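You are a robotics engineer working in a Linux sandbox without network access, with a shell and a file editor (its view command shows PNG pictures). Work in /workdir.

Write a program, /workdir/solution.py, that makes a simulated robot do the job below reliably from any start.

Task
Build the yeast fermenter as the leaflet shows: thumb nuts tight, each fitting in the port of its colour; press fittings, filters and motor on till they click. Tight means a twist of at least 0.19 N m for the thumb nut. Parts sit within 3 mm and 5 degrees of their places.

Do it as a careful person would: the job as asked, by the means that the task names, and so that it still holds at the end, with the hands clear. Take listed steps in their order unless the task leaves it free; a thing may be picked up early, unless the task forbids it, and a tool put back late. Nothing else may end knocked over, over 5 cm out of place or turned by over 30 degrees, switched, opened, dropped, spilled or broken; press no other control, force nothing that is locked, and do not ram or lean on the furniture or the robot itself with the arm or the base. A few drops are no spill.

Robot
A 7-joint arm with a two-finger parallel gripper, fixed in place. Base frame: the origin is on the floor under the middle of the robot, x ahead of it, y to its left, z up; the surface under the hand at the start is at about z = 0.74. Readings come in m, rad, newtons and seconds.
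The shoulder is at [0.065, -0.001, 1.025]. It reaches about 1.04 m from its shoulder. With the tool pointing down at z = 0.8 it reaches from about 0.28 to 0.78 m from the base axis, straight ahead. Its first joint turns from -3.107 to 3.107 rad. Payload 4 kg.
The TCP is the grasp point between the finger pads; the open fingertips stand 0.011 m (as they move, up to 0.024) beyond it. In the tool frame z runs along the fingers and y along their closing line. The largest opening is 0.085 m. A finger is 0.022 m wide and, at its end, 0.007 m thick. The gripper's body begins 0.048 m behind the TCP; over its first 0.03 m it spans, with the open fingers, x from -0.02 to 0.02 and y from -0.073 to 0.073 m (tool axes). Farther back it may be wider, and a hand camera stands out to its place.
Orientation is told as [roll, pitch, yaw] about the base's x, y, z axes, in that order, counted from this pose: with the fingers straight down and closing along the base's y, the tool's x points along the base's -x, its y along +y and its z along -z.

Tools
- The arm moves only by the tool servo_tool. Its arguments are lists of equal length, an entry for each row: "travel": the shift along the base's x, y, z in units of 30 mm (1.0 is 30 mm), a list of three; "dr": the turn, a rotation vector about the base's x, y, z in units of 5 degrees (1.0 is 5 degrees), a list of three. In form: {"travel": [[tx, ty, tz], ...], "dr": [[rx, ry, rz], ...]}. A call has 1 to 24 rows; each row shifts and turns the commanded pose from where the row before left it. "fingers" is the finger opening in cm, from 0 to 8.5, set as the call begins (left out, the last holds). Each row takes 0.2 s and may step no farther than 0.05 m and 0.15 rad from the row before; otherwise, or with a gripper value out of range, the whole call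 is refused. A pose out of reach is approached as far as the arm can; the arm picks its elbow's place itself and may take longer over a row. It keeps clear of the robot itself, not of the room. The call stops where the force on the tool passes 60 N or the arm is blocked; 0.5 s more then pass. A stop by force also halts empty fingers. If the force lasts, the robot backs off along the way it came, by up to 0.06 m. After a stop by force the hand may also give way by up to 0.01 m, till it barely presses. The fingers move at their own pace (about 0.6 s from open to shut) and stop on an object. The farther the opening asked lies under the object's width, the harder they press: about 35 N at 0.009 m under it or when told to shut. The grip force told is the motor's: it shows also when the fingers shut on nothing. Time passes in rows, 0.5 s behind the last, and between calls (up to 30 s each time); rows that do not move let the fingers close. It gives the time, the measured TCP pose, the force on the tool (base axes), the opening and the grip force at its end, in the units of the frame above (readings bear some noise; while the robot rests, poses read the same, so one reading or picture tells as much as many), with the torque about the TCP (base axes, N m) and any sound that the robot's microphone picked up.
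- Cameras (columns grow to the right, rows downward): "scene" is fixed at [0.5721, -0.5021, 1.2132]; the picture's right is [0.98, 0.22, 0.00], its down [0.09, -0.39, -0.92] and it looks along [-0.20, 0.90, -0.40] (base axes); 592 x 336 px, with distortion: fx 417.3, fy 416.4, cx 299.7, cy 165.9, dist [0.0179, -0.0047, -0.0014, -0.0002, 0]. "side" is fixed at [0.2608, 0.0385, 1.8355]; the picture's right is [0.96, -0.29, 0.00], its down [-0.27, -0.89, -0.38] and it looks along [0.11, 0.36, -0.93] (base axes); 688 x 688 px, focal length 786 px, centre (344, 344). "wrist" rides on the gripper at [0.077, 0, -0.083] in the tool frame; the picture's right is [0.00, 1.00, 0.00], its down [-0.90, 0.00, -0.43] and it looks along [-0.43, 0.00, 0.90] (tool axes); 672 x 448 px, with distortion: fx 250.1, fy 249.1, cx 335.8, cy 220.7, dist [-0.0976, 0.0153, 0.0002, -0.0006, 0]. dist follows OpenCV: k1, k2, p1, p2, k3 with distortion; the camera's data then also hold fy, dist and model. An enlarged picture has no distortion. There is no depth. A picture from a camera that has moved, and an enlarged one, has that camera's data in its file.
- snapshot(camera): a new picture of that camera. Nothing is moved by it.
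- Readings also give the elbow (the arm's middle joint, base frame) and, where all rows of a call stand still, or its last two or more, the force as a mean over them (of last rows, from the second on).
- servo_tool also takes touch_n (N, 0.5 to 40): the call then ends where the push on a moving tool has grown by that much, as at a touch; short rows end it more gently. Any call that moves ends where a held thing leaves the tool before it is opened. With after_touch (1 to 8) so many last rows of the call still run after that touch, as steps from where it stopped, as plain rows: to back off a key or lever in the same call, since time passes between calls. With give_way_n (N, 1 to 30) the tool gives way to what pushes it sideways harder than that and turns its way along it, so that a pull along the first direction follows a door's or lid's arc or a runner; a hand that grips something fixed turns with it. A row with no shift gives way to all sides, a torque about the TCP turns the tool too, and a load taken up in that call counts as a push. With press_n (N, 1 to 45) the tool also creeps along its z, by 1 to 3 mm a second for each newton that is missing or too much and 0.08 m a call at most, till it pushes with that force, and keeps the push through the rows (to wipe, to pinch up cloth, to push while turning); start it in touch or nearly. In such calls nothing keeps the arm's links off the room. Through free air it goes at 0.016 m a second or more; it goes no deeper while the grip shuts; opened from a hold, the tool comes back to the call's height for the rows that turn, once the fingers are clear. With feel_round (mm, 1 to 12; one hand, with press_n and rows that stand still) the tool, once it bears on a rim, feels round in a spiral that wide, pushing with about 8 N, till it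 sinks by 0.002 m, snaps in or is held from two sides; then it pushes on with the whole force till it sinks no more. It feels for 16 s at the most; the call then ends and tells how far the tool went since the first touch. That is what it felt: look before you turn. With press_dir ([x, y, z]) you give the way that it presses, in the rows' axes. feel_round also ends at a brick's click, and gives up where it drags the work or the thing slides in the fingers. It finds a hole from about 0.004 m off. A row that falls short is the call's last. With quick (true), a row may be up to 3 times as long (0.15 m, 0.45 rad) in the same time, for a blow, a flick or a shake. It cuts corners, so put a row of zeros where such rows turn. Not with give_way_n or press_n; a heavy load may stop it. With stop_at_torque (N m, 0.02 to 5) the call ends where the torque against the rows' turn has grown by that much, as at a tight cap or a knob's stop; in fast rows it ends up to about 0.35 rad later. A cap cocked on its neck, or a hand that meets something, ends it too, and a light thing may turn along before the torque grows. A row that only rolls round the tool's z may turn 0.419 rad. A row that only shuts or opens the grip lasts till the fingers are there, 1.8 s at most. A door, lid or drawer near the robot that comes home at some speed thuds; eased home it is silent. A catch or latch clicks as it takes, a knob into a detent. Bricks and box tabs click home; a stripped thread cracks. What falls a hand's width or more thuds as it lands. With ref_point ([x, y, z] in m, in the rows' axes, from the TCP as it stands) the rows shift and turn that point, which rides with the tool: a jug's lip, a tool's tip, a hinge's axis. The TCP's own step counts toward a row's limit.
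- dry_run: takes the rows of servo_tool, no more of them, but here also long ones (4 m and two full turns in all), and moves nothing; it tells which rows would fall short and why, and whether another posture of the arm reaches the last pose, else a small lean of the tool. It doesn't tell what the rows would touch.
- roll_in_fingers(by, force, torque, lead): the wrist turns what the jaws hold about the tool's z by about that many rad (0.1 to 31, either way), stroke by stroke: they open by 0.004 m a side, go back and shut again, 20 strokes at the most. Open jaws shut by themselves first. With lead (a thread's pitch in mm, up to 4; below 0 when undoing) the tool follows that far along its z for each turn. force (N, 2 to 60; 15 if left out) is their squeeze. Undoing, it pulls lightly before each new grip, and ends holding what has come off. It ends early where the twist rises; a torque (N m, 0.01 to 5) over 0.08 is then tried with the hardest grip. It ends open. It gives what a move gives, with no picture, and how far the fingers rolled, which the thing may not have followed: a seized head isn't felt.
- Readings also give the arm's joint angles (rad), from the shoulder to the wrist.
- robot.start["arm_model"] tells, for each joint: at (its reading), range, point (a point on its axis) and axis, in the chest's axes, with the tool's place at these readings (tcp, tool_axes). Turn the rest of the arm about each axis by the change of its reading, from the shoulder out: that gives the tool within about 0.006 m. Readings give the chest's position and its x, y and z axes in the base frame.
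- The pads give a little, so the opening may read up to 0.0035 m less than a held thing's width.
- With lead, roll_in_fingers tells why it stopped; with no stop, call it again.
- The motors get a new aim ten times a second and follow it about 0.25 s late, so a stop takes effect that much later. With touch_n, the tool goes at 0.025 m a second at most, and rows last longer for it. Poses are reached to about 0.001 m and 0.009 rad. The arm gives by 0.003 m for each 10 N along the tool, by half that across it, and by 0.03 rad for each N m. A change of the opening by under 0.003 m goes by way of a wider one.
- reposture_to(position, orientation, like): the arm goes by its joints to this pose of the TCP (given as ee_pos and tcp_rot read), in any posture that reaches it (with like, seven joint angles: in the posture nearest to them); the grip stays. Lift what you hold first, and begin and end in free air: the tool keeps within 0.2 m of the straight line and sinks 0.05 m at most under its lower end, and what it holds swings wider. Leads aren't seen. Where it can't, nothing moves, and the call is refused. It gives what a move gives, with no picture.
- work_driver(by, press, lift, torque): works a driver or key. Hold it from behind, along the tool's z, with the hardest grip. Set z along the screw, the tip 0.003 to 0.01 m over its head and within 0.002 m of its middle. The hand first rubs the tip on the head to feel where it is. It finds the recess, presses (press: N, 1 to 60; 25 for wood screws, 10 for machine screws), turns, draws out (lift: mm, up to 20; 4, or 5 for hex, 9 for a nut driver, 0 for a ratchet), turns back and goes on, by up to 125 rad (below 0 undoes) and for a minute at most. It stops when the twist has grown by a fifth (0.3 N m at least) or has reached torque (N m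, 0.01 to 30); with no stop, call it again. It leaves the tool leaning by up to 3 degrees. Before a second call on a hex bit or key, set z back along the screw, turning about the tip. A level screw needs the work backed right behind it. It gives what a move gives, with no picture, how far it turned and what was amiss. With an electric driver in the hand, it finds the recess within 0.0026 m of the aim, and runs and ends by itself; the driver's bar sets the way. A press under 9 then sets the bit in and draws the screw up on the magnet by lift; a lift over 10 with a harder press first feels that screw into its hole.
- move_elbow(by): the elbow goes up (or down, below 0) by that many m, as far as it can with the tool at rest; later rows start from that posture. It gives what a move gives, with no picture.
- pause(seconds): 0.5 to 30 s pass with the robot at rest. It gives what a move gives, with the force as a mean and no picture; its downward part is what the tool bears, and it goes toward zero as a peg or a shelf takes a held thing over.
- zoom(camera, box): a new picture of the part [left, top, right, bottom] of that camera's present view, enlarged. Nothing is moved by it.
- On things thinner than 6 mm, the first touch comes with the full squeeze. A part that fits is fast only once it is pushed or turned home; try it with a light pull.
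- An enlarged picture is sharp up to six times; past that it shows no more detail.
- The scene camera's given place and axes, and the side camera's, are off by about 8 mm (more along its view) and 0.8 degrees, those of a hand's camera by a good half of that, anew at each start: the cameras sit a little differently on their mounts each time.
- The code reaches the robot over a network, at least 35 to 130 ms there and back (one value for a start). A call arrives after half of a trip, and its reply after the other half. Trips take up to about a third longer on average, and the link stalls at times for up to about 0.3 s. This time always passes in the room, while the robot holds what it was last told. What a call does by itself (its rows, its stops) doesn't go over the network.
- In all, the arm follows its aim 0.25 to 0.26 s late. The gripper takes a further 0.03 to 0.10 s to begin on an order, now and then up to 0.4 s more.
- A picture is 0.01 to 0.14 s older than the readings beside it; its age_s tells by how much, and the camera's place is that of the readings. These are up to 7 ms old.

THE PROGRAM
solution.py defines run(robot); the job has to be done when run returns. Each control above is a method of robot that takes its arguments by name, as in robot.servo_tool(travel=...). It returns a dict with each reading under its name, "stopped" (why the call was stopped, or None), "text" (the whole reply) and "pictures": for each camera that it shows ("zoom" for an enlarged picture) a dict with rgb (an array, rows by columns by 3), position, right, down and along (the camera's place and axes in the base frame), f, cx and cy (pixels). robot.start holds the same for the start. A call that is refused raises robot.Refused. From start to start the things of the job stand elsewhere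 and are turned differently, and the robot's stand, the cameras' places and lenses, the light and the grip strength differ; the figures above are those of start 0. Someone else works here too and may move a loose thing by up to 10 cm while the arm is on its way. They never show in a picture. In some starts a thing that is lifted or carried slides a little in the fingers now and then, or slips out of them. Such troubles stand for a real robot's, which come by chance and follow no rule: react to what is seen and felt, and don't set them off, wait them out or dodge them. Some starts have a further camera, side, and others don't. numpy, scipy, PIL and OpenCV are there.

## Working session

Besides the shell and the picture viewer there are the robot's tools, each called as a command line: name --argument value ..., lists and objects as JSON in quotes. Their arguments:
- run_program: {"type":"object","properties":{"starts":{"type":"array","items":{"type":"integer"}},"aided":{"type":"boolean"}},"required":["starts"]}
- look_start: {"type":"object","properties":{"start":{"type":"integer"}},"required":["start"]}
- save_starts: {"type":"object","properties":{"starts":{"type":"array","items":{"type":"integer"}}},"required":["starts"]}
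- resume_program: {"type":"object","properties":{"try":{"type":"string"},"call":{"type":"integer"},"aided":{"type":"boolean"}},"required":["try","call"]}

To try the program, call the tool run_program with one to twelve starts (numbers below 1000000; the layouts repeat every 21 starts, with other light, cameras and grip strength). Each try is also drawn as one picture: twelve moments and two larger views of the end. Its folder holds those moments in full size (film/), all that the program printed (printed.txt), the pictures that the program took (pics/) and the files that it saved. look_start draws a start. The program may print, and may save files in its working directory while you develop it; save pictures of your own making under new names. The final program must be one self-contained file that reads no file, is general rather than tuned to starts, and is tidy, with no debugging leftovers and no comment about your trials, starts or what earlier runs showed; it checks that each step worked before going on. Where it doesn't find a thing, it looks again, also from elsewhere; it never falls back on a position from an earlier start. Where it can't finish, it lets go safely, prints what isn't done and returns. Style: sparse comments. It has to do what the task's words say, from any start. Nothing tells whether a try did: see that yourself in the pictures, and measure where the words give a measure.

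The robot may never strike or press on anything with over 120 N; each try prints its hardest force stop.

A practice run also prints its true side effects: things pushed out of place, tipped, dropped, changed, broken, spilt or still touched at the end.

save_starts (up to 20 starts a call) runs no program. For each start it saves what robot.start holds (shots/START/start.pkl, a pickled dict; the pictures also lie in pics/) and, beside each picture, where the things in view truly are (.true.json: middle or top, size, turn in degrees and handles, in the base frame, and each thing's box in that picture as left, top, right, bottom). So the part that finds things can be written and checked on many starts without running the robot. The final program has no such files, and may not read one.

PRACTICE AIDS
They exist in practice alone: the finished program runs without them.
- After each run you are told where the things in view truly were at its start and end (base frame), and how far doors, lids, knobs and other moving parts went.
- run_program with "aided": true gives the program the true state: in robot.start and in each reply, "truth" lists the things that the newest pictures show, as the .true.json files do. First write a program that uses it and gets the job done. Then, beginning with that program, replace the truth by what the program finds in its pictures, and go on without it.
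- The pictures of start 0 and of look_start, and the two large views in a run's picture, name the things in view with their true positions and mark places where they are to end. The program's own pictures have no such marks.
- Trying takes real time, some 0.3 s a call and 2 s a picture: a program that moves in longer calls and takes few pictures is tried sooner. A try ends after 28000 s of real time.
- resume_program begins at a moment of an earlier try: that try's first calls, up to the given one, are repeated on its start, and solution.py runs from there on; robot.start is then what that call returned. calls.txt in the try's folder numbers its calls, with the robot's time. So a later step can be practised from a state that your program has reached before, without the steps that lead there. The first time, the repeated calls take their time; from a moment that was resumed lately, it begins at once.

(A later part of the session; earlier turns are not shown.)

```bash
cd /workdir; cat src/a_geo.py src/b_models.py
```

```text
"""Builds the yeast fermenter of the leaflet. Lengths are in mm and angles in rad."""
import cv2
import numpy as np
from scipy.spatial.transform import Rotation

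BENCH = 740.0
UP = np.array([0.0, 0.0, 1.0])
FINGERS_DOWN = np.diag([-1.0, 1.0, -1.0])


class Trouble(Exception):
    """A step did not work."""


# ---------------------------------------------------------------- geometry

def spin(vector):
    return Rotation.from_rotvec(vector).as_matrix()


def turn(angle):
    return spin([0.0, 0.0, angle])


def twist(matrix):
    return Rotation.from_matrix(matrix).as_rotvec()


def wrap(angle):
    return (angle + np.pi) % (2 * np.pi) - np.pi


def unit(vector):
    return vector / (np.linalg.norm(vector, axis=-1, keepdims=True) + 1e-12)


def polar(radius, angle, z=0.0):
    return np.stack(np.broadcast_arrays(radius * np.cos(angle), radius * np.sin(angle), z), -1)


def bearing(vector):
    return np.arctan2(vector[1], vector[0])


def gap(a, b):
    return float(np.hypot(a[0] - b[0], a[1] - b[1]))


class Pose:
    def __init__(self, p=(0.0, 0.0, 0.0), R=None):
        self.p = np.array(p, float)
        self.R = np.eye(3) if R is None else R

    def __matmul__(self, other):
        return Pose(self(other.p), self.R @ other.R)

    def __call__(self, points):
        return np.asarray(points, float) @ self.R.T + self.p

    def inv(self):
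        return Pose(-self.R.T @ self.p, self.R.T)

    def shifted(self, by):
        return Pose(self.p + by, self.R)

    def raised(self, by):
        return self.shifted(by * UP)

    def turned(self, vector, about):
        R = spin(vector)
        return Pose(R @ (self.p - about) + about, R @ self.R)

    @property
    def yaw(self):
        return bearing(self.R[:, 1]) - np.pi / 2

    @property
    def lean(self):
        return float(np.arccos(np.clip(self.R[2, 2], -1, 1)))


def hand_axes(yaw, tilt=0.0):
    """Closing line level; a positive tilt points the fingers toward the camera's side."""
    return turn(yaw) @ spin([0.0, tilt, 0.0]) @ FINGERS_DOWN


# ---------------------------------------------------------------- shapes of the parts

class Round:
    """A solid of revolution, from the (radius, height) corners of its section."""
    CELL = 0.2

    def __init__(self, corners, at=(0.0, 0.0, 0.0), clear=False):
        self.corners, self.at = np.array(corners, float), np.array(at, float)
        self.low = self.corners[:, 1].min()
        cells = (self.corners - [0, self.low]) / self.CELL + [0, 2]
        solid = np.zeros((int(cells[:, 1].max()) + 4, int(cells[:, 0].max()) + 4), np.uint8)
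        if not clear:
            cv2.fillPoly(solid, [np.round(cells).astype(np.int32)], 1)
        self.solid = cv2.erode(solid, np.ones((4, 4), np.uint8), anchor=(1, 1)) > 0

    def holds(self, points):
        q = points - self.at
        row = np.clip((q[..., 2] - self.low) / self.CELL + 2.5, 0, self.solid.shape[0] - 1)
        col = np.minimum(np.hypot(q[..., 0], q[..., 1]) / self.CELL + 0.5, self.solid.shape[1] - 1)
        return self.solid[row.astype(int), col.astype(int)]

    def edges(self, eye, step):
        eye = eye - self.at
        for (r, z), (r2, z2) in zip(self.corners, np.roll(self.corners, -1, 0)):
            if r > 0:
                count = int(np.clip(2 * np.pi * r / step, 16, 150))
                around = np.arange(count) * 2 * np.pi / count
                yield polar(r, around, z) + self.at, polar(1.0, around + np.pi / 2)
            if min(r, r2) > 0 and abs(z2 - z) > 2:
                cosine = (r + (r2 - r) / (z2 - z) * (eye[2] - z)) / (np.hypot(*eye[:2]) + 1e-9)
                for side in (-1, 1) if abs(cosine) < 1 else ():
                    angle = bearing(eye) + side * np.arccos(cosine)
                    yield straight(polar(r, angle, z) + self.at, polar(r2, angle, z2) + self.at, step)


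def straight(a, b, step):
    count = int(np.ceil(np.linalg.norm(b - a) / step))
    points = a + np.outer((np.arange(count) + 0.5) / count, b - a)
    return points, np.tile(unit(b - a), (count, 1))


class Model:
    """Round solids and loose straight edges; z = 0 is the underside."""

    def __init__(self, *rounds, lines=(), step=1.0):
        self.rounds, self.lines, self.step = rounds, lines, step
        self.height = max([r.corners[:, 1].max() + r.at[2] for r in rounds] + [a[2] for a, _ in lines])
        self.radius = max([r.corners[:, 0].max() + np.hypot(*r.at[:2]) for r in rounds]
                          + [np.hypot(*b[:2]) for _, b in lines])

    def holds(self, points):
        return np.any([r.holds(points) for r in self.rounds], 0)

    def edges(self, eye):
        found = [edge for r in self.rounds for edge in r.edges(eye, self.step)]
        found += [straight(a, b, self.step) for a, b in self.lines]
        points, tangents = (np.concatenate(part) for part in zip(*found))
        seen = ~self.holds(sight_lines(points, eye)).any(1)
        return points[seen], tangents[seen]


def sight_lines(points, eye):
    return points[:, None] + unit(eye - points)[:, None] * np.geomspace(0.6, 130, 44)[:, None]


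def solid(*corners, at=(0.0, 0.0, 0.0)):
    return Round([(0, corners[0][1]), *corners, (0, corners[-1][1])], at)


def fins(count, inner, outer, thickness, z):
    return [(turn(a) @ [inner, y, z], turn(a) @ [outer, y, z])
            for a in np.arange(count) * 2 * np.pi / count for y in (-thickness / 2, thickness / 2)]


def head(z):
    return [(9.1, z), (9.1, z + 33), (8.2, z + 34)]


def nipple(z):
    return [(4, z), (4, z + 7), (2.5, z + 10)]


STUDS = polar(77.0, np.radians([90, 205, 335]))
COLOURS = ("orange", "green", "yellow", "blue", "red", "white")
PORTS = dict(zip(COLOURS, polar(40.0, np.radians(60 * np.arange(6)), 18.0)))

BASE = Model(
    solid((90, 5), (90, 21), (89, 22), (60.5, 22.2), (55.3, 22.4), (55.3, 25), (51, 30)),
    Round([(11, 30), (11, 57.5), (6.7, 57.5), (4.2, 55), (4.2, 30)]),
    *[solid((4, 22), (4, 144), (3, 144), (3, 160), (2.2, 161), at=stud) for stud in STUDS], step=2.0)
PLATE = Model(
    Round([(4.5, 0), (66, 0), (66, 7.5), (15, 8), (15, 27.3), (13.5, 29.1), (4.5, 29.2)]),
    *[Round([(9.7, 8), (9.7, 17.7), (7.8, 18), (6.3, 16.3), (6.3, 8)], port * [1, 1, 0]) for port in PORTS.values()],
    *[Round([(3.6, 8), (3.6, 7.9)], stud) for stud in STUDS], step=1.5)
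SHAFT = Model(solid((2.5, 0), (4, 2), (4, 28), (7, 28), (7, 34), (4, 34), (4, 131), (2.3, 135)), step=1.5)
IMPELLER = Model(
    Round([(4.2, 0), (8.6, 0), (8.6, 6), (17.5, 6), (17.5, 8), (8.6, 8), (8.6, 14), (5.5, 14), (4.2, 12.7)]),
    lines=fins(6, 11.5, 24, 1.5, 14))
SPACER = Model(Round([(4.2, 0), (8, 0), (8, 28), (5.6, 28), (4.2, 26.6)]))
GLASS = Model(Round([(55.8, 0), (60, 0), (60, 120), (55.8, 120)], clear=True), step=2.5)
CAGE = Model(*[Round([(51.5, z), (54.5, z), (54.5, z + 10), (51.5, z + 10)]) for z in (5.5, 85.5)],
             lines=fins(4, 45, 54, 2, 100), step=2.5)
GASKET = Model(Round([(60.5, 0), (64.3, 0), (64.3, 12), (55, 12), (55, 9), (60.5, 9)]), step=2.5)
NUT = Model(Round([(3.2, 0), (6.5, 0), (6.5, 5.5), (12.7, 5.5), (12.7, 16.5), (3.2, 16.5)]))
PROBE = Model(solid((4, 0), (6, 3), (6, 100), *head(100)), step=1.5)
THIN_PROBE = Model(solid((1.5, 0), (2, 2), (2, 66), (6, 78), (6, 100), *head(100)), step=1.5)
SPARGER = Model(solid((5, 0), (5, 14), (3, 16), (3, 76), (6, 88), (6, 110), *head(110), *nipple(144)), step=1.5)
CONDENSER = Model(solid((4.5, 0), (6, 2), (6, 22), (9, 22), (9, 32), (11, 34), (11, 72), (8.8, 74.3), *nipple(74.3)))
PLUG = Model(solid((4.5, 0), (6, 2), (6, 16), (9.1, 16), (9.1, 34), (8.2, 35)))
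FILTER = Model(solid((7.5, 0), (7.5, 13), (15, 14.5), (15, 19.5), (15, 24), (15, 28.7), (3, 31), (3, 37), (3.7, 38.5), (2.3, 43)))
MOTOR = Model(Round([(15.3, 0), (20, 0), (20, 14), (20, 73), (18, 75.5), (5.8, 75.5), (5.8, 81), (2.8, 81),
                     (2.8, 70), (0, 70), (0, 14), (15.3, 14)]))
```

```bash
cd /workdir; cat src/c_vision.py src/d_arm.py
```

```text
# ---------------------------------------------------------------- pictures

CAMERA = Pose([76.8, 0.0, -83.06], spin([0.0, np.radians(-25.5), 0.0]) @ turn(np.pi / 2))


def fingertips(opening):
    """How far the fingertips stand beyond the TCP."""
    return np.sqrt(57.15 ** 2 - (opening / 2 - 5.5) ** 2) - 33.0


def in_hand_body(points, opening):
    x, y, back = abs(points[..., 0]), abs(points[..., 1]) - opening / 2, fingertips(opening) - points[..., 2]
    pads = (x < 12) & (y > -0.4) & (y < 15) & (back > -1)
    links = (x < 21) & (y > -1.5 - 0.6 * np.maximum(back - 40, 0) * (opening > 20)) & (back > 36)
    links &= (y < 24 + 1.3 * (back - 36)) & (y + opening / 2 < 78)
    return pads | links | ((x < 22) & (y + opening / 2 < 45) & (points[..., 2] < -46))


class Lens:
    def __init__(self, picture):
        self.focal = np.array([picture["f"], picture.get("fy", picture["f"])])
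        self.centre = np.array([picture["cx"], picture["cy"]]) - 0.5
        self.dist = picture.get("dist")
        self.size = np.array(picture["rgb"].shape[1::-1])

    def project(self, points):
        q = points[..., :2] / np.maximum(points[..., 2:], 1e-3)
        if self.dist is not None:
            k1, k2, p1, p2, k3 = self.dist
            x, y = np.moveaxis(np.clip(q, -50, 50), -1, 0)
            r2 = x * x + y * y
            k = 1 + r2 * (k1 + r2 * (k2 + r2 * k3))
            q = np.stack([x * k + 2 * p1 * x * y + p2 * (r2 + 2 * x * x),
                          y * k + p1 * (r2 + 2 * y * y) + 2 * p2 * x * y], -1)
        return q * self.focal + self.centre

    def shows(self, pixels, border=3):
        return ((pixels > border) & (pixels < self.size - 1 - border)).all(-1)


def told_pose(picture):
    u, _, vt = np.linalg.svd(np.column_stack([picture["right"], picture["down"], picture["along"]]))
    return Pose(np.array(picture["position"]) * 1000, u @ vt)


def sample(image, pixels, how=cv2.INTER_LINEAR):
    pixels = np.clip(pixels, -9, 9999).astype(np.float32)
    return cv2.remap(image, pixels, None, how, borderMode=cv2.BORDER_CONSTANT)


def edge_directions(image, floor):
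    """Doubled-angle direction of the colour gradient, of length near 1 on any clear edge."""
    gx, gy = (cv2.Sobel(image, cv2.CV_32F, *order, scale=1 / 8) for order in ((1, 0), (0, 1)))
    xx, yy, xy = (gx * gx).sum(2), (gy * gy).sum(2), (gx * gy).sum(2)
    return np.dstack([xx - yy, 2 * xy]) / (xx + yy + floor ** 2)[..., None]


class View:
    """A wrist picture, with the hand's pose and the camera's place on the hand."""

    def __init__(self, picture, hand, mount, opening):
        self.lens, self.hand, self.opening = Lens(picture), hand, opening
        self.image = cv2.GaussianBlur(picture["rgb"].astype(np.float32), (0, 0), 0.7)
        self.directions = None
        self.mount(mount)

    def mount(self, mount):
        self.camera = self.hand @ mount
        self.to_camera = self.camera.inv()

    def project(self, points):
        return self.lens.project(self.to_camera(points))

    def scale(self, point):
        return self.lens.focal[0] / max(self.to_camera(point)[2], 20.0)

    def outline(self, model, pose, hiding=()):
        """The model's edges that this view should show, in the model's axes."""
        points, tangents = model.edges(pose.inv()(self.camera.p))
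        rays = sight_lines(pose(points), self.camera.p)
        seen = self.lens.shows(self.project(pose(points))) & ~in_hand_body(self.hand.inv()(rays), self.opening).any(1)
        for other, place in hiding:
            seen &= ~other.holds(place.inv()(rays)).any(1)
        return points[seen], tangents[seen]

    def normals(self, points, tangents):
        pixels = self.project(points)
        along = unit(self.project(points + 0.05 * tangents) - pixels)
        return pixels, np.stack([-along[..., 1], along[..., 0]], -1)

    def agreement(self, points, tangents, blur):
        """For each row of points, how well edges run where and as they should."""
        if self.directions is None:
            self.directions = edge_directions(self.image, 2.0)
        pixels, n = self.normals(points, tangents)
        seen = sample(cv2.GaussianBlur(self.directions, (0, 0), max(blur, 0.5)), pixels)
        return (seen[..., 0] * (n[..., 0] ** 2 - n[..., 1] ** 2) + seen[..., 1] * 2 * n[..., 0] * n[..., 1]).sum(-1)

    def snap(self, points, tangents, reach):
        """The nearest strong edge across each point: pixels, normals and weights."""
        pixels, n = self.normals(points, tangents)
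        along = np.stack([n[:, 1], -n[:, 0]], 1)
        steps = np.arange(-np.ceil(1.5 * reach) - 1, np.ceil(1.5 * reach) + 1.1, 0.5)
        across = pixels[:, None] + n[:, None] * steps[:, None]
        colours = sum(sample(self.image, across + along[:, None] * k, cv2.INTER_CUBIC) for k in (-1.5, 0, 1.5)) / 3
        slope, steps = np.linalg.norm(colours[:, 2:] - colours[:, :-2], axis=2), steps[1:-1]
        peak = np.zeros(slope.shape, bool)
        peak[:, 1:-1] = (slope[:, 1:-1] >= slope[:, 2:]) & (slope[:, 1:-1] > slope[:, :-2])
        peak &= self.lens.shows(across[:, 1:-1], 2)
        best = (peak * np.sqrt(slope) * np.exp(-0.5 * (steps / reach) ** 2)).argmax(1).clip(1, len(steps) - 2)
        rows = np.arange(len(best))
        before, top, after = (slope[rows, best + k] for k in (-1, 0, 1))
        offset = steps[best] + 0.25 * (before - after) / np.minimum(before - 2 * top + after, -1e-6)
        found = peak[rows, best]
        return pixels + n * np.where(found, offset, 0)[:, None], n, found * np.clip((top - 1.0) / 3, 0, 1)


def settle(residuals, x, weights, tolerance):
    """Robust least squares; x is in units of its prior spread."""
    for _ in range(3):
        r = residuals(x)
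        J = np.stack([(residuals(x + 1e-3 * e) - r) / 1e-3 for e in np.eye(len(x))], 1)
        w = weights / (1 + (r / tolerance) ** 2) ** 2
        x = x - np.linalg.solve(J.T @ (J * w[:, None]) + np.eye(len(x)), J.T @ (w * r) + x)
    return x


class Freedom:
    """How far a pose may be off: shifts and turns in the given axes, about a pivot."""

    def __init__(self, pose, spread, axes=np.eye(3), pivot=None):
        self.pose, self.spread, self.axes = pose, np.array(spread, float), axes
        self.pivot = pose.p if pivot is None else pivot

    def at(self, change):
        return self.pose.turned(self.axes @ change[3:], self.pivot).shifted(self.axes @ change[:3])

    def best_changes(self, views, model, changes, blur, hiding, count):
        R = spin(changes[:, 3:] @ self.axes.T)
        origins = R @ (self.pose.p - self.pivot) + self.pivot + changes[:, :3] @ self.axes.T
        R = np.swapaxes(R @ self.pose.R, 1, 2)
        score = np.zeros(len(changes))
        for view in views:
            points, tangents = view.outline(model, self.pose, hiding)
            some = slice(None, None, 1 + len(points) // 300)
            if len(points):
                score += view.agreement(points[some] @ R + origins[:, None], tangents[some] @ R,
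                                        blur * view.scale(self.pose(points.mean(0))))
        best = []
        for _ in range(count):
            best.append(changes[score.argmax()])
            score[(abs(changes - best[-1]) * np.repeat([1, 0.4 * model.height + model.radius], 3)).max(1) < 3.5 * blur] = -1e9
        return best


def grid(*ranges):
    """All combinations of changes, from a (reach, step) or None for each of the six freedoms."""
    axes = [np.zeros(1) if r is None else np.arange(-int(r[0] / r[1]), int(r[0] / r[1]) + 1) * r[1] for r in ranges]
    return np.stack(np.meshgrid(*axes, indexing="ij"), -1).reshape(-1, 6)


def refine(views, model, freedom, change, hiding=(), reaches=(1.2, 0.7, 0.4, 0.3)):
    """Pulls the model onto the edges; gives its pose and the share of its edges that are there."""
    x = change / np.maximum(freedom.spread, 1e-9)
    shown = [(view, *view.outline(model, freedom.at(change), hiding)) for view in views]
    shown = [(view, points, tangents) for view, points, tangents in shown if len(points) > 15]
    if not shown:
        return freedom.pose, 0.0
    scales = [view.scale(freedom.at(change)(points.mean(0))) for view, points, _ in shown]
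    for reach in reaches:
        pose = freedom.at(x * freedom.spread)
        snapped = [view.snap(pose(points), tangents @ pose.R.T, max(reach * scale, 1.2))
                   for (view, points, tangents), scale in zip(shown, scales)]

        def residuals(x):
            moved = freedom.at(x * freedom.spread)
            return np.concatenate([((view.project(moved(points)) - pixels) * n).sum(1) / max(0.3 * scale, 1.0)
                                   for (view, points, _), (pixels, n, _), scale in zip(shown, snapped, scales)])

        weights = np.concatenate([w for _, _, w in snapped])
        x = settle(residuals, x, weights, max(reach / 0.3, 1.0))
    return freedom.at(x * freedom.spread), float(np.mean(weights * (abs(residuals(x)) < 0.9)))


def fit(views, model, freedom, changes=None, blur=0.6, hiding=()):
    starts = [np.zeros(6)] if changes is None else freedom.best_changes(views, model, changes, blur, hiding, 3)
    return max((refine(views, model, freedom, start, hiding) for start in starts), key=lambda found: found[1])


def calibrate(views, model, pose, mount):
    """The camera's place on the hand, from several views of one still thing."""
    spread = np.array([5, 5, 5, 0.01, 0.01, 0.01, 5, 5, 0.5, 0, 0, 0.05])
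    freedom = Freedom(pose, spread[6:])

    def apply(x):
        change = x * spread
        moved = mount @ Pose(change[:3], spin(change[3:6]))
        for view in views:
            view.mount(moved)
        return moved, freedom.at(change[6:])

    # Each view is matched by itself first, since the camera's error displaces the thing differently in each.
    x, snapped, shown = np.zeros(12), [], []
    for view in views:
        alone = Freedom(pose, [6, 6, 5, 0.02, 0.02, 0.05])
        seen, _ = fit([view], model, alone, grid((10, 1), (10, 1), (4, 4), None, None, (0.06, 0.03)), 0.9)
        shown.append(view.outline(model, seen))
        snapped.append(view.snap(seen(shown[-1][0]), shown[-1][1] @ seen.R.T, 1.5))

    def residuals(x):
        seen = apply(x)[1]
        return np.concatenate([((view.project(seen(points)) - pixels) * n).sum(1)
                               for view, (points, _), (pixels, n, _) in zip(views, shown, snapped)])

    for tolerance in (50, 6, 2, 1, 1):
        weights = np.concatenate([w for _, _, w in snapped])
        x = settle(residuals, x, weights, tolerance)
        moved, seen = apply(x)
        if tolerance <= 2:
            snapped = [view.snap(seen(points), tangents @ seen.R.T, 1.3) for view, (points, tangents) in zip(views, shown)]
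    still = Freedom(seen, np.zeros(6))
    return moved, seen, min(refine([view], model, still, np.zeros(6), reaches=(0.3,))[1] for view in views)


# ---------------------------------------------------------------- the arm

SHOULDER = np.array([60.0, 0.0, 1025.0])
UPPER_ARM, FOREARM, WRIST = 420.8, 314.4, 309.5


def wrist_roll(hand):
    """About what the last joint reads at this pose."""
    return wrap(np.pi + hand.yaw - bearing(hand.p - SHOULDER))


def reach_margin(hand):
    """How far the pose lies inside the arm's reach."""
    out = hand.p - WRIST * hand.R[:, 2] - SHOULDER
    length = np.linalg.norm(out)
    bend = np.arccos(np.clip((length ** 2 + FOREARM ** 2 - UPPER_ARM ** 2) / (2 * length * FOREARM), -1, 1))
    forearm = polar(1.0, bearing(out)) * np.cos(slope := np.arcsin(out[2] / length) - bend) + UP * np.sin(slope)
    flex = np.arccos(np.clip(forearm @ hand.R[:, 2], -1, 1))
    return min(UPPER_ARM + FOREARM - 8 - length, length - 255, 200 * (2.0 - flex))


def hand_cloud(opening):
    """Points on the outside of the hand, in tool axes."""
    tip, half = fingertips(opening), opening / 2
    finger = [(11, half, tip - 36), (11, half, tip), (11, half + 7, tip), (11, half + 13.5, tip - 8),
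              (11, half + 14, tip - 30), (19, half + 16, tip - 38), (14, half + 34, tip - 42),
              (14, 64 + 0.13 * opening, -62), (14, 64 + 0.13 * opening, -85)]
    knuckle = [(19, half + 1, tip - 38), (19, 13, -48), (20, 0, -48), (38, 0, -78)]
    points = [straight(np.multiply(a, [sx, sy, 1.0]), np.multiply(b, [sx, sy, 1.0]) + 1e-3, 7)[0]
              for chain in (finger, knuckle) for a, b in zip(chain, chain[1:]) for sx in (-1, 0, 1) for sy in (-1, 1)]
    points += [np.multiply(finger[1:3], [sx, sy, 1]) for sx in (-1, 1) for sy in (-1, 1)]
    around = np.arange(24) * np.pi / 12
    points += [polar(r, around, z) for r, z in ((40, -80), (44, -110), (47, -150), (48, -200), (48, -260))]
    points += [np.array([(x, y, z) for x in np.linspace(45, 100, 7) for y in np.linspace(-20, 20, 5) for z in (-66, -110)])]
    return np.concatenate(points)


def clearance(points, obstacles):
    """The least distance from the points to upright capsules (x1, y1, x2, y2, radius, top) and the bench."""
    least = points[:, 2].min() - BENCH + 8
    if len(obstacles):
        o = np.array(obstacles)
        o = o[np.hypot(*((o[:, :2] + o[:, 2:4]) / 2 - points[0, :2]).T) < 420]
        run, q = o[:, 2:4] - o[:, :2], points[:, None, :2] - o[:, :2]
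        t = np.clip((q * run).sum(-1) / ((run * run).sum(-1) + 1e-9), 0, 1)
        side = np.linalg.norm(q - t[..., None] * run, axis=-1) - o[:, 4]
        above = points[:, 2:] - o[:, 5]
        apart = np.where((side > 0) & (above > 0), np.hypot(side, above), np.maximum(side, above))
        least = min(least, apart.min(initial=1e9))
    return least


class Arm:
    def __init__(self, robot):
        self.robot, self.reply = robot, robot.start
        self.aim = self.hand
        self.mount = CAMERA
        self.lens = Lens(robot.start["pictures"]["wrist"])
        self.offsets = []
        self.heard = ""

    @property
    def hand(self):
        R = Rotation.from_euler("xyz", self.reply["tcp_rot"]).as_matrix() @ FINGERS_DOWN
        return Pose(np.array(self.reply["ee_pos"]) * 1000, R)

    @property
    def opening(self):
        return self.reply["grip_width"] * 1000

    @property
    def force(self):
        return np.array(self.reply.get("mean force", self.reply["force"]))

    def call(self, control, **arguments):
        self.reply = getattr(self.robot, control)(**arguments)
        self.heard += self.reply["text"]
        return self.reply

    def follow(self, poses, opening=None, **options):
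        """Moves through the poses, one to a row; tells why it stopped short, if it did."""
        if opening is not None:
            options["fingers"] = float(np.clip(opening, 0, 85)) / 10
        for first in range(0, len(poses), 24):
            chain = [self.aim, *poses[first:first + 24]]
            self.call("servo_tool", **options,
                      travel=[((b.p - a.p) / 30).tolist() for a, b in zip(chain, chain[1:])],
                      dr=[(twist(b.R @ a.R.T) / np.radians(5)).tolist() for a, b in zip(chain, chain[1:])])
            hand, self.aim = self.hand, chain[-1]
            if (self.reply["stopped"] or "press_n" in options or abs(hand.p - self.aim.p).max() > 3
                    or abs(twist(hand.R @ self.aim.R.T)).max() > 0.03):
                self.aim = hand
            if self.reply["stopped"]:
                break
        return self.reply["stopped"]

    def line(self, goal, step=40.0, rest=0, **options):
        start = self.aim
        shift, rotation = goal.p - start.p, twist(goal.R @ start.R.T)
        rows = int(max(1, np.ceil(np.linalg.norm(shift) / step), np.ceil(np.linalg.norm(rotation) / 0.12)))
        poses = [Pose(start.p + shift * k / rows, spin(rotation * k / rows) @ start.R) for k in range(1, rows + 1)]
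        return self.follow(poses + [goal] * rest, **options)

    def fingers(self, opening):
        self.follow([self.aim], opening)

    def wait(self, rows=3):
        self.follow([self.aim] * rows)

    def travel(self, goal, height, step=44.0, **options):
        """Up to the height, across and down to the goal, turning the way that the wrist allows."""
        start = self.aim
        roll = self.reply["joint angles"][6]
        roll += wrap(wrist_roll(start) - roll)
        swing = wrap(bearing(goal.p - SHOULDER) - bearing(start.p - SHOULDER))
        yaw = wrist_roll(goal) - roll + swing
        leans = [turn(-pose.yaw) @ pose.R for pose in (start, goal)]
        tipping = twist(leans[1] @ leans[0].T)

        def across(s):
            p = start.p + (goal.p - start.p) * s
            pose = Pose([*p[:2], max(p[2], height)], turn(start.yaw + yaw * s) @ spin(tipping * s) @ leans[0])
            outward = polar(1.0, bearing(p - SHOULDER)) * (4 if gap(p, SHOULDER) < 400 else -4)
            for _ in range(40):
                pose = pose.shifted(outward) if reach_margin(pose) < 0 else pose
            return pose

        corners = [start] + [across(s) for s in np.linspace(0, 1, 41)] + [goal]
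        return self.follow(paced(corners, step) + [goal], **options)

    def view(self, points=None):
        """A wrist picture; given points, enlarged to show just these."""
        if points is None:
            picture = self.robot.snapshot(camera="wrist")["pictures"]["wrist"]
        else:
            pixels = self.lens.project((self.hand @ self.mount).inv()(points))
            low, high = np.clip(pixels.min(0), 0, self.lens.size), np.clip(pixels.max(0), 0, self.lens.size)
            half = self.lens.size / 2 * np.clip(((high - low) / self.lens.size).max(), 1 / 6, 1)
            middle = np.clip((low + high) / 2, half, self.lens.size - half)
            box = [int(round(v)) for v in (*(middle - half), *(middle + half))]
            picture = self.robot.zoom(camera="wrist", box=box)["pictures"]["zoom"]
        hand = told_pose(picture) @ CAMERA.inv()
        self.offsets.append(hand.p - self.hand.p)
        return View(picture, hand.shifted(-np.median(self.offsets[:7], 0)), self.mount, self.opening)


def paced(corners, step):
    """Rows along a chain of poses, with a gentle start and stop."""
    pairs = list(zip(corners, corners[1:]))
    turns = [twist(b.R @ a.R.T) for a, b in pairs]
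    costs = [max(np.linalg.norm(b.p - a.p) / step, np.linalg.norm(w) / 0.14, 1e-6) for (a, b), w in zip(pairs, turns)]
    marks = np.concatenate([[0], np.cumsum(costs)])
    shares = np.ones(int(np.ceil(marks[-1])) + 1)
    shares[[0, -1]] = 0.5
    poses = []
    for mark in np.cumsum(shares) / shares.sum() * marks[-1]:
        k = min(np.searchsorted(marks, mark), len(pairs)) - 1
        (a, b), s = pairs[k], (mark - marks[k]) / costs[k]
        poses.append(Pose(a.p + (b.p - a.p) * s, spin(turns[k] * s) @ a.R))
    return poses
```

```bash
cd /workdir; cat src/f_job.py dev/hooks.py dev/build.py dev/exp1.py
```

```text
# ---------------------------------------------------------------- the job

class Part:
    """A loose part. The fingertips reach down to `floor` on it and close across `width`, `off` from its axis."""

    def __init__(self, name, model, width, floor, pad=10.0, off=0.0, play=14.0, lift=20.0, symmetry=0, sunk=0.0):
        self.name, self.model, self.width, self.floor, self.pad, self.off = name, model, width, floor, pad, off
        self.play, self.lift, self.symmetry, self.sunk = play, lift, symmetry, sunk
        self.pose, self.placed = None, False

    def grip(self, yaw, tilt, side=1):
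        R = hand_axes(yaw, tilt)
        height = self.floor + self.pad * np.cos(tilt) + 11 * abs(np.sin(tilt))
        point = self.pose([0, 0, height]) + side * self.off * R[:, 1]
        return Pose(point - (fingertips(self.width) - self.pad) * R[:, 2], R)

    def bounds(self, pose, margin):
        around = np.arange(12) * np.pi / 6
        return pose(np.concatenate([polar(self.model.radius + margin, around, z) for z in (-margin / 2, self.model.height + margin / 2)]))


def kit():
    fitting = dict(width=18, play=12, lift=112, pad=12)
    parts = [
        Part("shaft", SHAFT, 8, 105, pad=15, play=22, lift=40, sunk=28),
        Part("lower impeller", IMPELLER, 48, 2.5, pad=6, symmetry=6),
        Part("spacer", SPACER, 16, 5, play=16),
        Part("upper impeller", IMPELLER, 48, 2.5, pad=6, symmetry=6),
        Part("glass", GLASS, 4, 92, pad=14, off=58, play=22),
        Part("cage", CAGE, 3, 86, pad=5, off=53, play=18, symmetry=4),
        Part("gasket", GASKET, 9.5, 2.5, pad=6, off=59.7, play=18),
        Part("plate", PLATE, 30, 11, pad=9, play=9, symmetry=1),
        *[Part(f"nut {k}", NUT, 25.5, 4, pad=7, play=16) for k in (1, 2, 3)],
        Part("yellow", THIN_PROBE, floor=106, sunk=100, **fitting),
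        Part("green", PROBE, floor=106, sunk=100, **fitting),
        Part("red", PROBE, floor=106, sunk=100, **fitting),
        Part("white", PLUG, 18, 18.5, pad=8, play=12, lift=30, sunk=16),
        Part("orange", CONDENSER, 22, 46, pad=12, play=12, lift=35, sunk=22),
        Part("blue", SPARGER, floor=116, sunk=110, **{**fitting, "lift": 122}),
        Part("orange filter", FILTER, 30, 11, play=12),
        Part("blue filter", FILTER, 30, 11, play=12),
        Part("motor", MOTOR, 40, 48, pad=13, play=12)]
    return {part.name: part for part in parts}


def post(point, radius, top):
    return (point[0], point[1], point[0], point[1], radius, top)


class Job:
    def __init__(self, robot):
        self.arm = Arm(robot)
        self.parts = kit()
        self.base = None
        self.stands = {}
        self.held, self.in_hand = None, None

    def obstacles(self, but=None):
        found = list(self.stands.values())
        if self.base is not None:
            found += [post(self.base.p, 90, self.base.p[2] + 30)]
            found += [post(stud, 4, self.base.p[2] + 161) for stud in self.base(STUDS)]
        for part in self.parts.values():
            if part.pose is None or part is but or part is self.held:
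                continue
            if part.name == "plate":
                found += [post(part.pose.p, 66 if part.placed else 89, part.pose.p[2] + 8), post(part.pose.p, 15, part.pose.p[2] + 29)]
                found += [post(port, 10, port[2]) for port in part.pose(list(PORTS.values()))]
            elif not (part.placed and part.off):
                found.append(post(part.pose.p, part.model.radius, part.pose.p[2] + part.model.height))
        return found

    def travel(self, goal, **options):
        """Moves to the goal with the hand and its load clear of all that stands on the way."""
        start, lowest = self.arm.aim, 0.0
        for hand in (start, goal):
            points = hand(hand_cloud(self.arm.opening))
            if self.held:
                points = np.concatenate([points, self.held.bounds(hand @ self.in_hand, 0)])
            lowest = max(lowest, hand.p[2] - points[:, 2].min())
        way = np.linspace(start.p, goal.p, 20)
        tops = [o[5] for o in self.obstacles() if clearance(way * [1, 1, 0] + BENCH * UP + 200 * UP, [(*o[:5], 2000)]) < 150]
        if self.arm.travel(goal, max(tops + [BENCH + 60]) + 20 + lowest, **options):
            raise Trouble(f"the arm stopped on its way: {self.arm.reply['stopped']}")

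    def choose(self, candidates, opening, but=None, lift=30.0):
        """The best of (hand pose, extra cost) by reach, room around the hand and wrist angle."""
        cloud, obstacles, best, least = hand_cloud(opening), self.obstacles(but), None, np.inf
        for hand, cost in candidates:
            roll = abs(wrist_roll(hand))
            margin = min(reach_margin(hand), reach_margin(hand.raised(lift)))
            cost += 0.6 * max(15 - margin, 0) + 5 * roll + 60 * max(roll - 2.1, 0)
            if margin < 0 or roll > 2.75 or cost > least:
                continue
            room = clearance(hand(cloud), obstacles)
            cost += 1.2 * max(20 - room, 0) + 25 * max(4 - room, 0)
            if room > 0.5 and cost < least:
                best, least = hand, cost
        if best is None:
            raise Trouble("no way to reach there")
        return best

    def plan_grip(self, part):
        yaws = np.arange(24) * np.pi / 12
        if part.model is IMPELLER:
            yaws = part.pose.yaw + np.pi / 2 + np.arange(6) * np.pi / 3
        elif part.model is CAGE:
            yaws = part.pose.yaw + np.add.outer(np.arange(4) * np.pi / 2, np.radians([28, 45, 62])).ravel()
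        candidates = [(part.grip(yaw, tilt, side), 80 * abs(tilt)) for tilt in np.radians([0, 10, -10, 18, -18, 26, 34, 42])
                      for yaw in yaws for side in ((1, -1) if part.off else (1,))]
        return self.choose(candidates, part.width + part.play, part, max(part.lift, self.hover_height(part)))

    @staticmethod
    def hover_height(part):
        return part.model.height - part.floor + 30

    def measure(self, part, reach=9.0):
        """Finds a standing part near where it is thought to be."""
        view = self.arm.view(part.bounds(part.pose, reach + 3))
        freedom = Freedom(part.pose, [reach, reach, 0.3, 0, 0, 0.2 if part.symmetry else 0])
        changes = grid((reach, 1), (reach, 1), None, None, None, (0.06, 0.03) if part.symmetry else None)
        hiding = [(Model(solid((200, -200), (200, 0))), part.pose.raised(part.sunk - 0.5))] if part.sunk else []
        return fit([view], part.model, freedom, changes, hiding=hiding)

    def measure_held(self, hiding=()):
        part = self.held
        pose = self.arm.hand @ self.in_hand
        view = self.arm.view(part.bounds(pose, 7))
        pose = view.hand @ self.in_hand
        pivot = view.hand([0, 0, fingertips(part.width) - part.pad])
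        loose = 0.03 if part.off else 0.004
        freedom = Freedom(pose, [1.5, 0.4, 1.5, loose, 0.02, 0.05 if part.symmetry or part.off else 0], view.hand.R, pivot)
        found, share = fit([view], part.model, freedom, hiding=hiding)
        self.log("held", part.name, share, view.hand.R.T @ (found.p - pose.p), view.hand.R.T @ twist(found.R @ pose.R.T))
        self.in_hand = view.hand.inv() @ found
        return share

    def log(self, *a):
        print(*a)

    def pick(self, part):
        arm = self.arm
        grip = self.plan_grip(part)
        self.travel(grip.raised(self.hover_height(part)), opening=part.width + part.play)
        before = part.pose
        part.pose, share = self.measure(part)
        self.log("seen", part.name, share, part.pose.p, part.pose.p - before.p, "roll", wrist_roll(grip), "tilt", np.pi - grip.lean)
        grip = grip.turned(wrap(part.pose.yaw - before.yaw) * UP, before.p).shifted(part.pose.p - before.p)
        arm.line(grip.raised(part.model.height - part.floor + 4))
        if arm.line(grip, touch_n=8):
            raise Trouble("touched")
        arm.fingers(0)
        self.held, self.in_hand = part, arm.hand.inv() @ part.pose
        centred = (self.in_hand.p[1] - np.sign(self.in_hand.p[1]) * part.off)
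        self.in_hand = self.in_hand.shifted([0, -centred, 0])
        arm.line(grip.raised(part.lift), step=25)

    def plan_place(self, seat, lift):
        """The hand's pose that puts the held part at the seat, turned as it suits."""
        part = self.held
        yaws = [0.0] if part.symmetry == 1 else np.arange(4) * np.pi / 2 if part.model is CAGE else np.arange(24) * np.pi / 12
        seats = [seat @ Pose(R=turn(yaw)) for yaw in yaws]
        hand = self.choose([(s @ self.in_hand.inv(), 0) for s in seats], part.width + part.play, lift=lift)
        return hand @ self.in_hand

    def hand_for(self, pose):
        return pose @ self.in_hand.inv()

    def bring(self, seat, entry, stop=0.0):
        """Brings the held part over its seat; it meets its guide `entry` above the seat."""
        seat = self.plan_place(seat.raised(stop), entry + 10 - stop).raised(-stop)
        self.travel(self.hand_for(seat.raised(entry + 10)), step=36)
        self.measure_held()
        self.arm.line(self.hand_for(seat.raised(entry + 3)))
        return seat

    def let_go(self, seat, rise):
        part = self.held
        self.arm.fingers(part.width + part.play)
        part.pose, part.placed, self.held = seat, True, None
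        self.arm.line(self.arm.aim.raised(rise))

    def report(self, seat):
        now = self.arm.hand @ self.in_hand
        self.log("   at", now.p - seat.p, "lean", now.lean, "force", self.arm.force)



# ---- dev hooks
import pickle, time, re, os
np.set_printoptions(precision=3, suppress=True, linewidth=200)
COUNT = [0]
FITS = []
T0 = time.time()


class Spy:
    def __init__(self, robot):
        self._r = robot; self.start = robot.start; self.Refused = robot.Refused

    def __getattr__(self, name):
        def f(**k):
            r = getattr(self._r, name)(**k); COUNT[0] += 1
            if 'ee_pos' in r:
                known = ('time_s','ee_pos','tcp_rot','force','mean force','ft_torque','grip_width','finger_force','joint angles','elbow','joints allow','chest')
                extra = [l for l in r['text'].split('\n') if l and not l.startswith(known)]
                o = {a: (round(b, 2) if isinstance(b, float) else b) for a, b in k.items() if a not in ('travel', 'dr')}
                print(f"  #{COUNT[0]} t={r['time_s']:.0f}/{time.time()-T0:.0f} {name[:5]}{len(k.get('travel',[]))} {o} p={np.round(np.array(r['ee_pos'])*1000,1).tolist()} F={r.get('mean force',r['force'])} T={r['ft_torque']} w={r['grip_width']*1000:.1f}/{r['finger_force']:.0f} j3,7={r['joint angles'][2]:.1f},{r['joint angles'][6]:.1f}", r['stopped'] or '', extra or '')
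            return r
        return f


def overlay(v, model, pose, hiding=()):
    im = (255*(v.image.clip(0,255)/255)**0.8).astype(np.uint8)[...,::-1].copy(); P, T = v.outline(model, pose, hiding)
    if len(P):
        sc = v.scale(pose(P.mean(0))); px, n, w = v.snap(pose(P), T@pose.R.T, max(1.2, 0.3*sc)); uv = v.project(pose(P))
        ok = (abs(((uv-px)*n).sum(1)) < 0.9*max(1, 0.3*sc)) & (w > 0.4)
        for u, o in zip(uv, ok): cv2.circle(im, tuple(np.round(u*16).astype(int)), 12, (255,255,0) if o else (255,0,255), -1, cv2.LINE_AA, 4)
    return im


def mname(model):
    return next((k for k, v in globals().items() if v is model and k.isupper()), 'X')


_fit, _vinit = fit, View.__init__
def _vi(self, picture, hand, mount, opening):
    _vinit(self, picture, hand, mount, opening); self.call = COUNT[0]
View.__init__ = _vi


def fit(views, model, freedom, changes=None, blur=0.6, hiding=(), **k):
    pose, share = _fit(views, model, freedom, changes, blur, hiding, **k)
    P = lambda p: (p.p, p.R)
    FITS.append(dict(model=mname(model), views=[(v.call, P(v.hand), P(v.camera), v.opening) for v in views], pose=P(pose), share=share,
                     start=P(freedom.pose), spread=freedom.spread, axes=freedom.axes, pivot=freedom.pivot))
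    cv2.imwrite(f'fit_{views[-1].call:03d}_{len(FITS):03d}_{mname(model)}_{share*100:.0f}.jpg', overlay(views[-1], model, pose, hiding))
    pickle.dump(FITS, open('fits.pkl', 'wb'))
    return pose, share


def freeze(x):
    if isinstance(x, Pose): return ('POSE', x.p, x.R)
    if isinstance(x, dict): return {k: freeze(v) for k, v in x.items()}
    return x
def thaw(x):
    if isinstance(x, tuple) and len(x) == 3 and isinstance(x[0], str) and x[0] == 'POSE': return Pose(x[1], x[2])
    if isinstance(x, dict): return {k: thaw(v) for k, v in x.items()}
    return x


def checkpoint(job, tag):
    s = dict(count=COUNT[0], job={k: v for k, v in job.__dict__.items() if k not in ('arm', 'parts', 'held', 'views')}, held=job.held and job.held.name,
             parts={n: {k: v for k, v in p.__dict__.items() if k in ('pose', 'placed', 'sunk', 'home')} for n, p in job.parts.items()},
             arm={k: v for k, v in job.arm.__dict__.items() if k in ('aim', 'mount', 'offsets')}, reply={k: v for k, v in job.arm.reply.items() if k != 'pictures'}, lens=job.arm.lens.__dict__)
    pickle.dump(freeze(s), open(f'ck_{COUNT[0]}.pkl', 'wb'))
    print(f'== CHECKPOINT {COUNT[0]} before {tag}')


def restore(robot, path):
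    s = thaw(pickle.load(open(path, 'rb')))
    robot.start = dict(s['reply'], pictures=pickle.load(open('/workdir/shots/0/start.pkl', 'rb'))['pictures'])
    job = Job(robot); job.__dict__.update(s['job']); job.arm.__dict__.update(s['arm']); COUNT[0] = s['count']
    for n, p in s['parts'].items(): job.parts[n].__dict__.update(p)
    job.held = job.parts[s['held']] if s['held'] else None
    return job


def scene_shot(job, P, half, cam='scene'):
    import json
    c = SC[cam]; d = np.array(P)/1000 - c['position']; z = d@c['along']
    u = c['cx']+c['f']*(d@c['right'])/z; v = c['cy']+c['f']*(d@c['down'])/z; h = half/1000*c['f']/z
    H, W = c['rgb'].shape[:2]
    job.arm.robot.zoom(camera=cam, box=[max(0, int(u-h)), max(0, int(v-h)), min(W, int(u+h)), min(H, int(v+h))])

import sys,glob
# build.py final | build.py EXPFILE [RESUME_CK]
src=''.join(open(f).read() for f in sorted(glob.glob('/workdir/src/*.py')))
if sys.argv[1]!='final':
    src+=open('/workdir/dev/hooks.py').read()+f"RESUME = {repr(sys.argv[2]) if len(sys.argv)>2 else None}\n"+open(sys.argv[1]).read()
open('/workdir/solution.py','w').write(src.rstrip()+'\n'); compile(src,'s','exec')
SC = pickle.load(open('/workdir/shots/0/start.pkl', 'rb'))['pictures']
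def run(robot):
    robot = Spy(robot)
    if RESUME:
        job = restore(robot, RESUME)
    else:
        job = Job(robot)
        job.arm.mount = Pose(*pickle.load(open('/workdir/dev/M0.pkl', 'rb')))
        job.arm.offsets = [np.array([-0.664, 0.452, 0.76])] * 7
        job.base = Pose([346.83, 431.21, 740], turn(np.radians(-44.82)))
        for n, (x, y, z, a) in {'shaft': (497,311,744,0), 'lower impeller': (440,197,748,-40), 'upper impeller': (502,146,748,-40), 'spacer': (548,108,748,0),
            'glass': (264,624,740,0), 'cage': (120,773,740,-152), 'gasket': (-19,613,740,0), 'plate': (120.8,478,740,-44.5), 'nut 1': (381,279,740,0), 'nut 2': (218,370,740,0), 'nut 3': (52,401,740,0),
            'red': (570,494,762,0), 'green': (606,459,762,0), 'yellow': (642,424,762,0), 'blue': (677,389,752,0), 'orange': (549,294,750,0), 'white': (602,278,756,0),
            'blue filter': (583,80,748,0), 'orange filter': (625,45,748,0), 'motor': (396,105,740,0)}.items():
            job.parts[n].pose = Pose([x, y, z], turn(np.radians(a)))
        job.stands = {'rack': (555,509,692,374,16,862), 'block': (497,311,602,278,28,772), 'tray': (430,205,630,40,32,748)}
    arm, B = job.arm, job.base
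    for name, z, entry, stop in STEPS:
        part = job.parts[name]
        if part.placed: continue
        checkpoint(job, name)
        job.pick(part)
        seat = job.bring(B.raised(z), entry, stop)
        scene_shot(job, (B.raised(z+entry).p + arm.hand.p)/2, 75)
        arm.line(job.hand_for(seat.raised(stop - (0 if stop else 3))), touch_n=6)
        job.report(seat)
        job.let_go(seat, part.model.height - part.floor + 40)
        p, s = job.measure(part, 4); print('after', name, s, p.p - seat.p)
        scene_shot(job, B.raised(100).p, 90)
    checkpoint(job, 'end')
STEPS = [('shaft', 29.5, 28, 0), ('lower impeller', 63.5, 101, 38), ('spacer', 77.5, 87, 23), ('upper impeller', 105.5, 59, 0),
         ('glass', 22.3, 143, 0), ('cage', 30, 113, 28), ('gasket', 133.3, 32, 0), ('plate', 145, 20, 0)]
```

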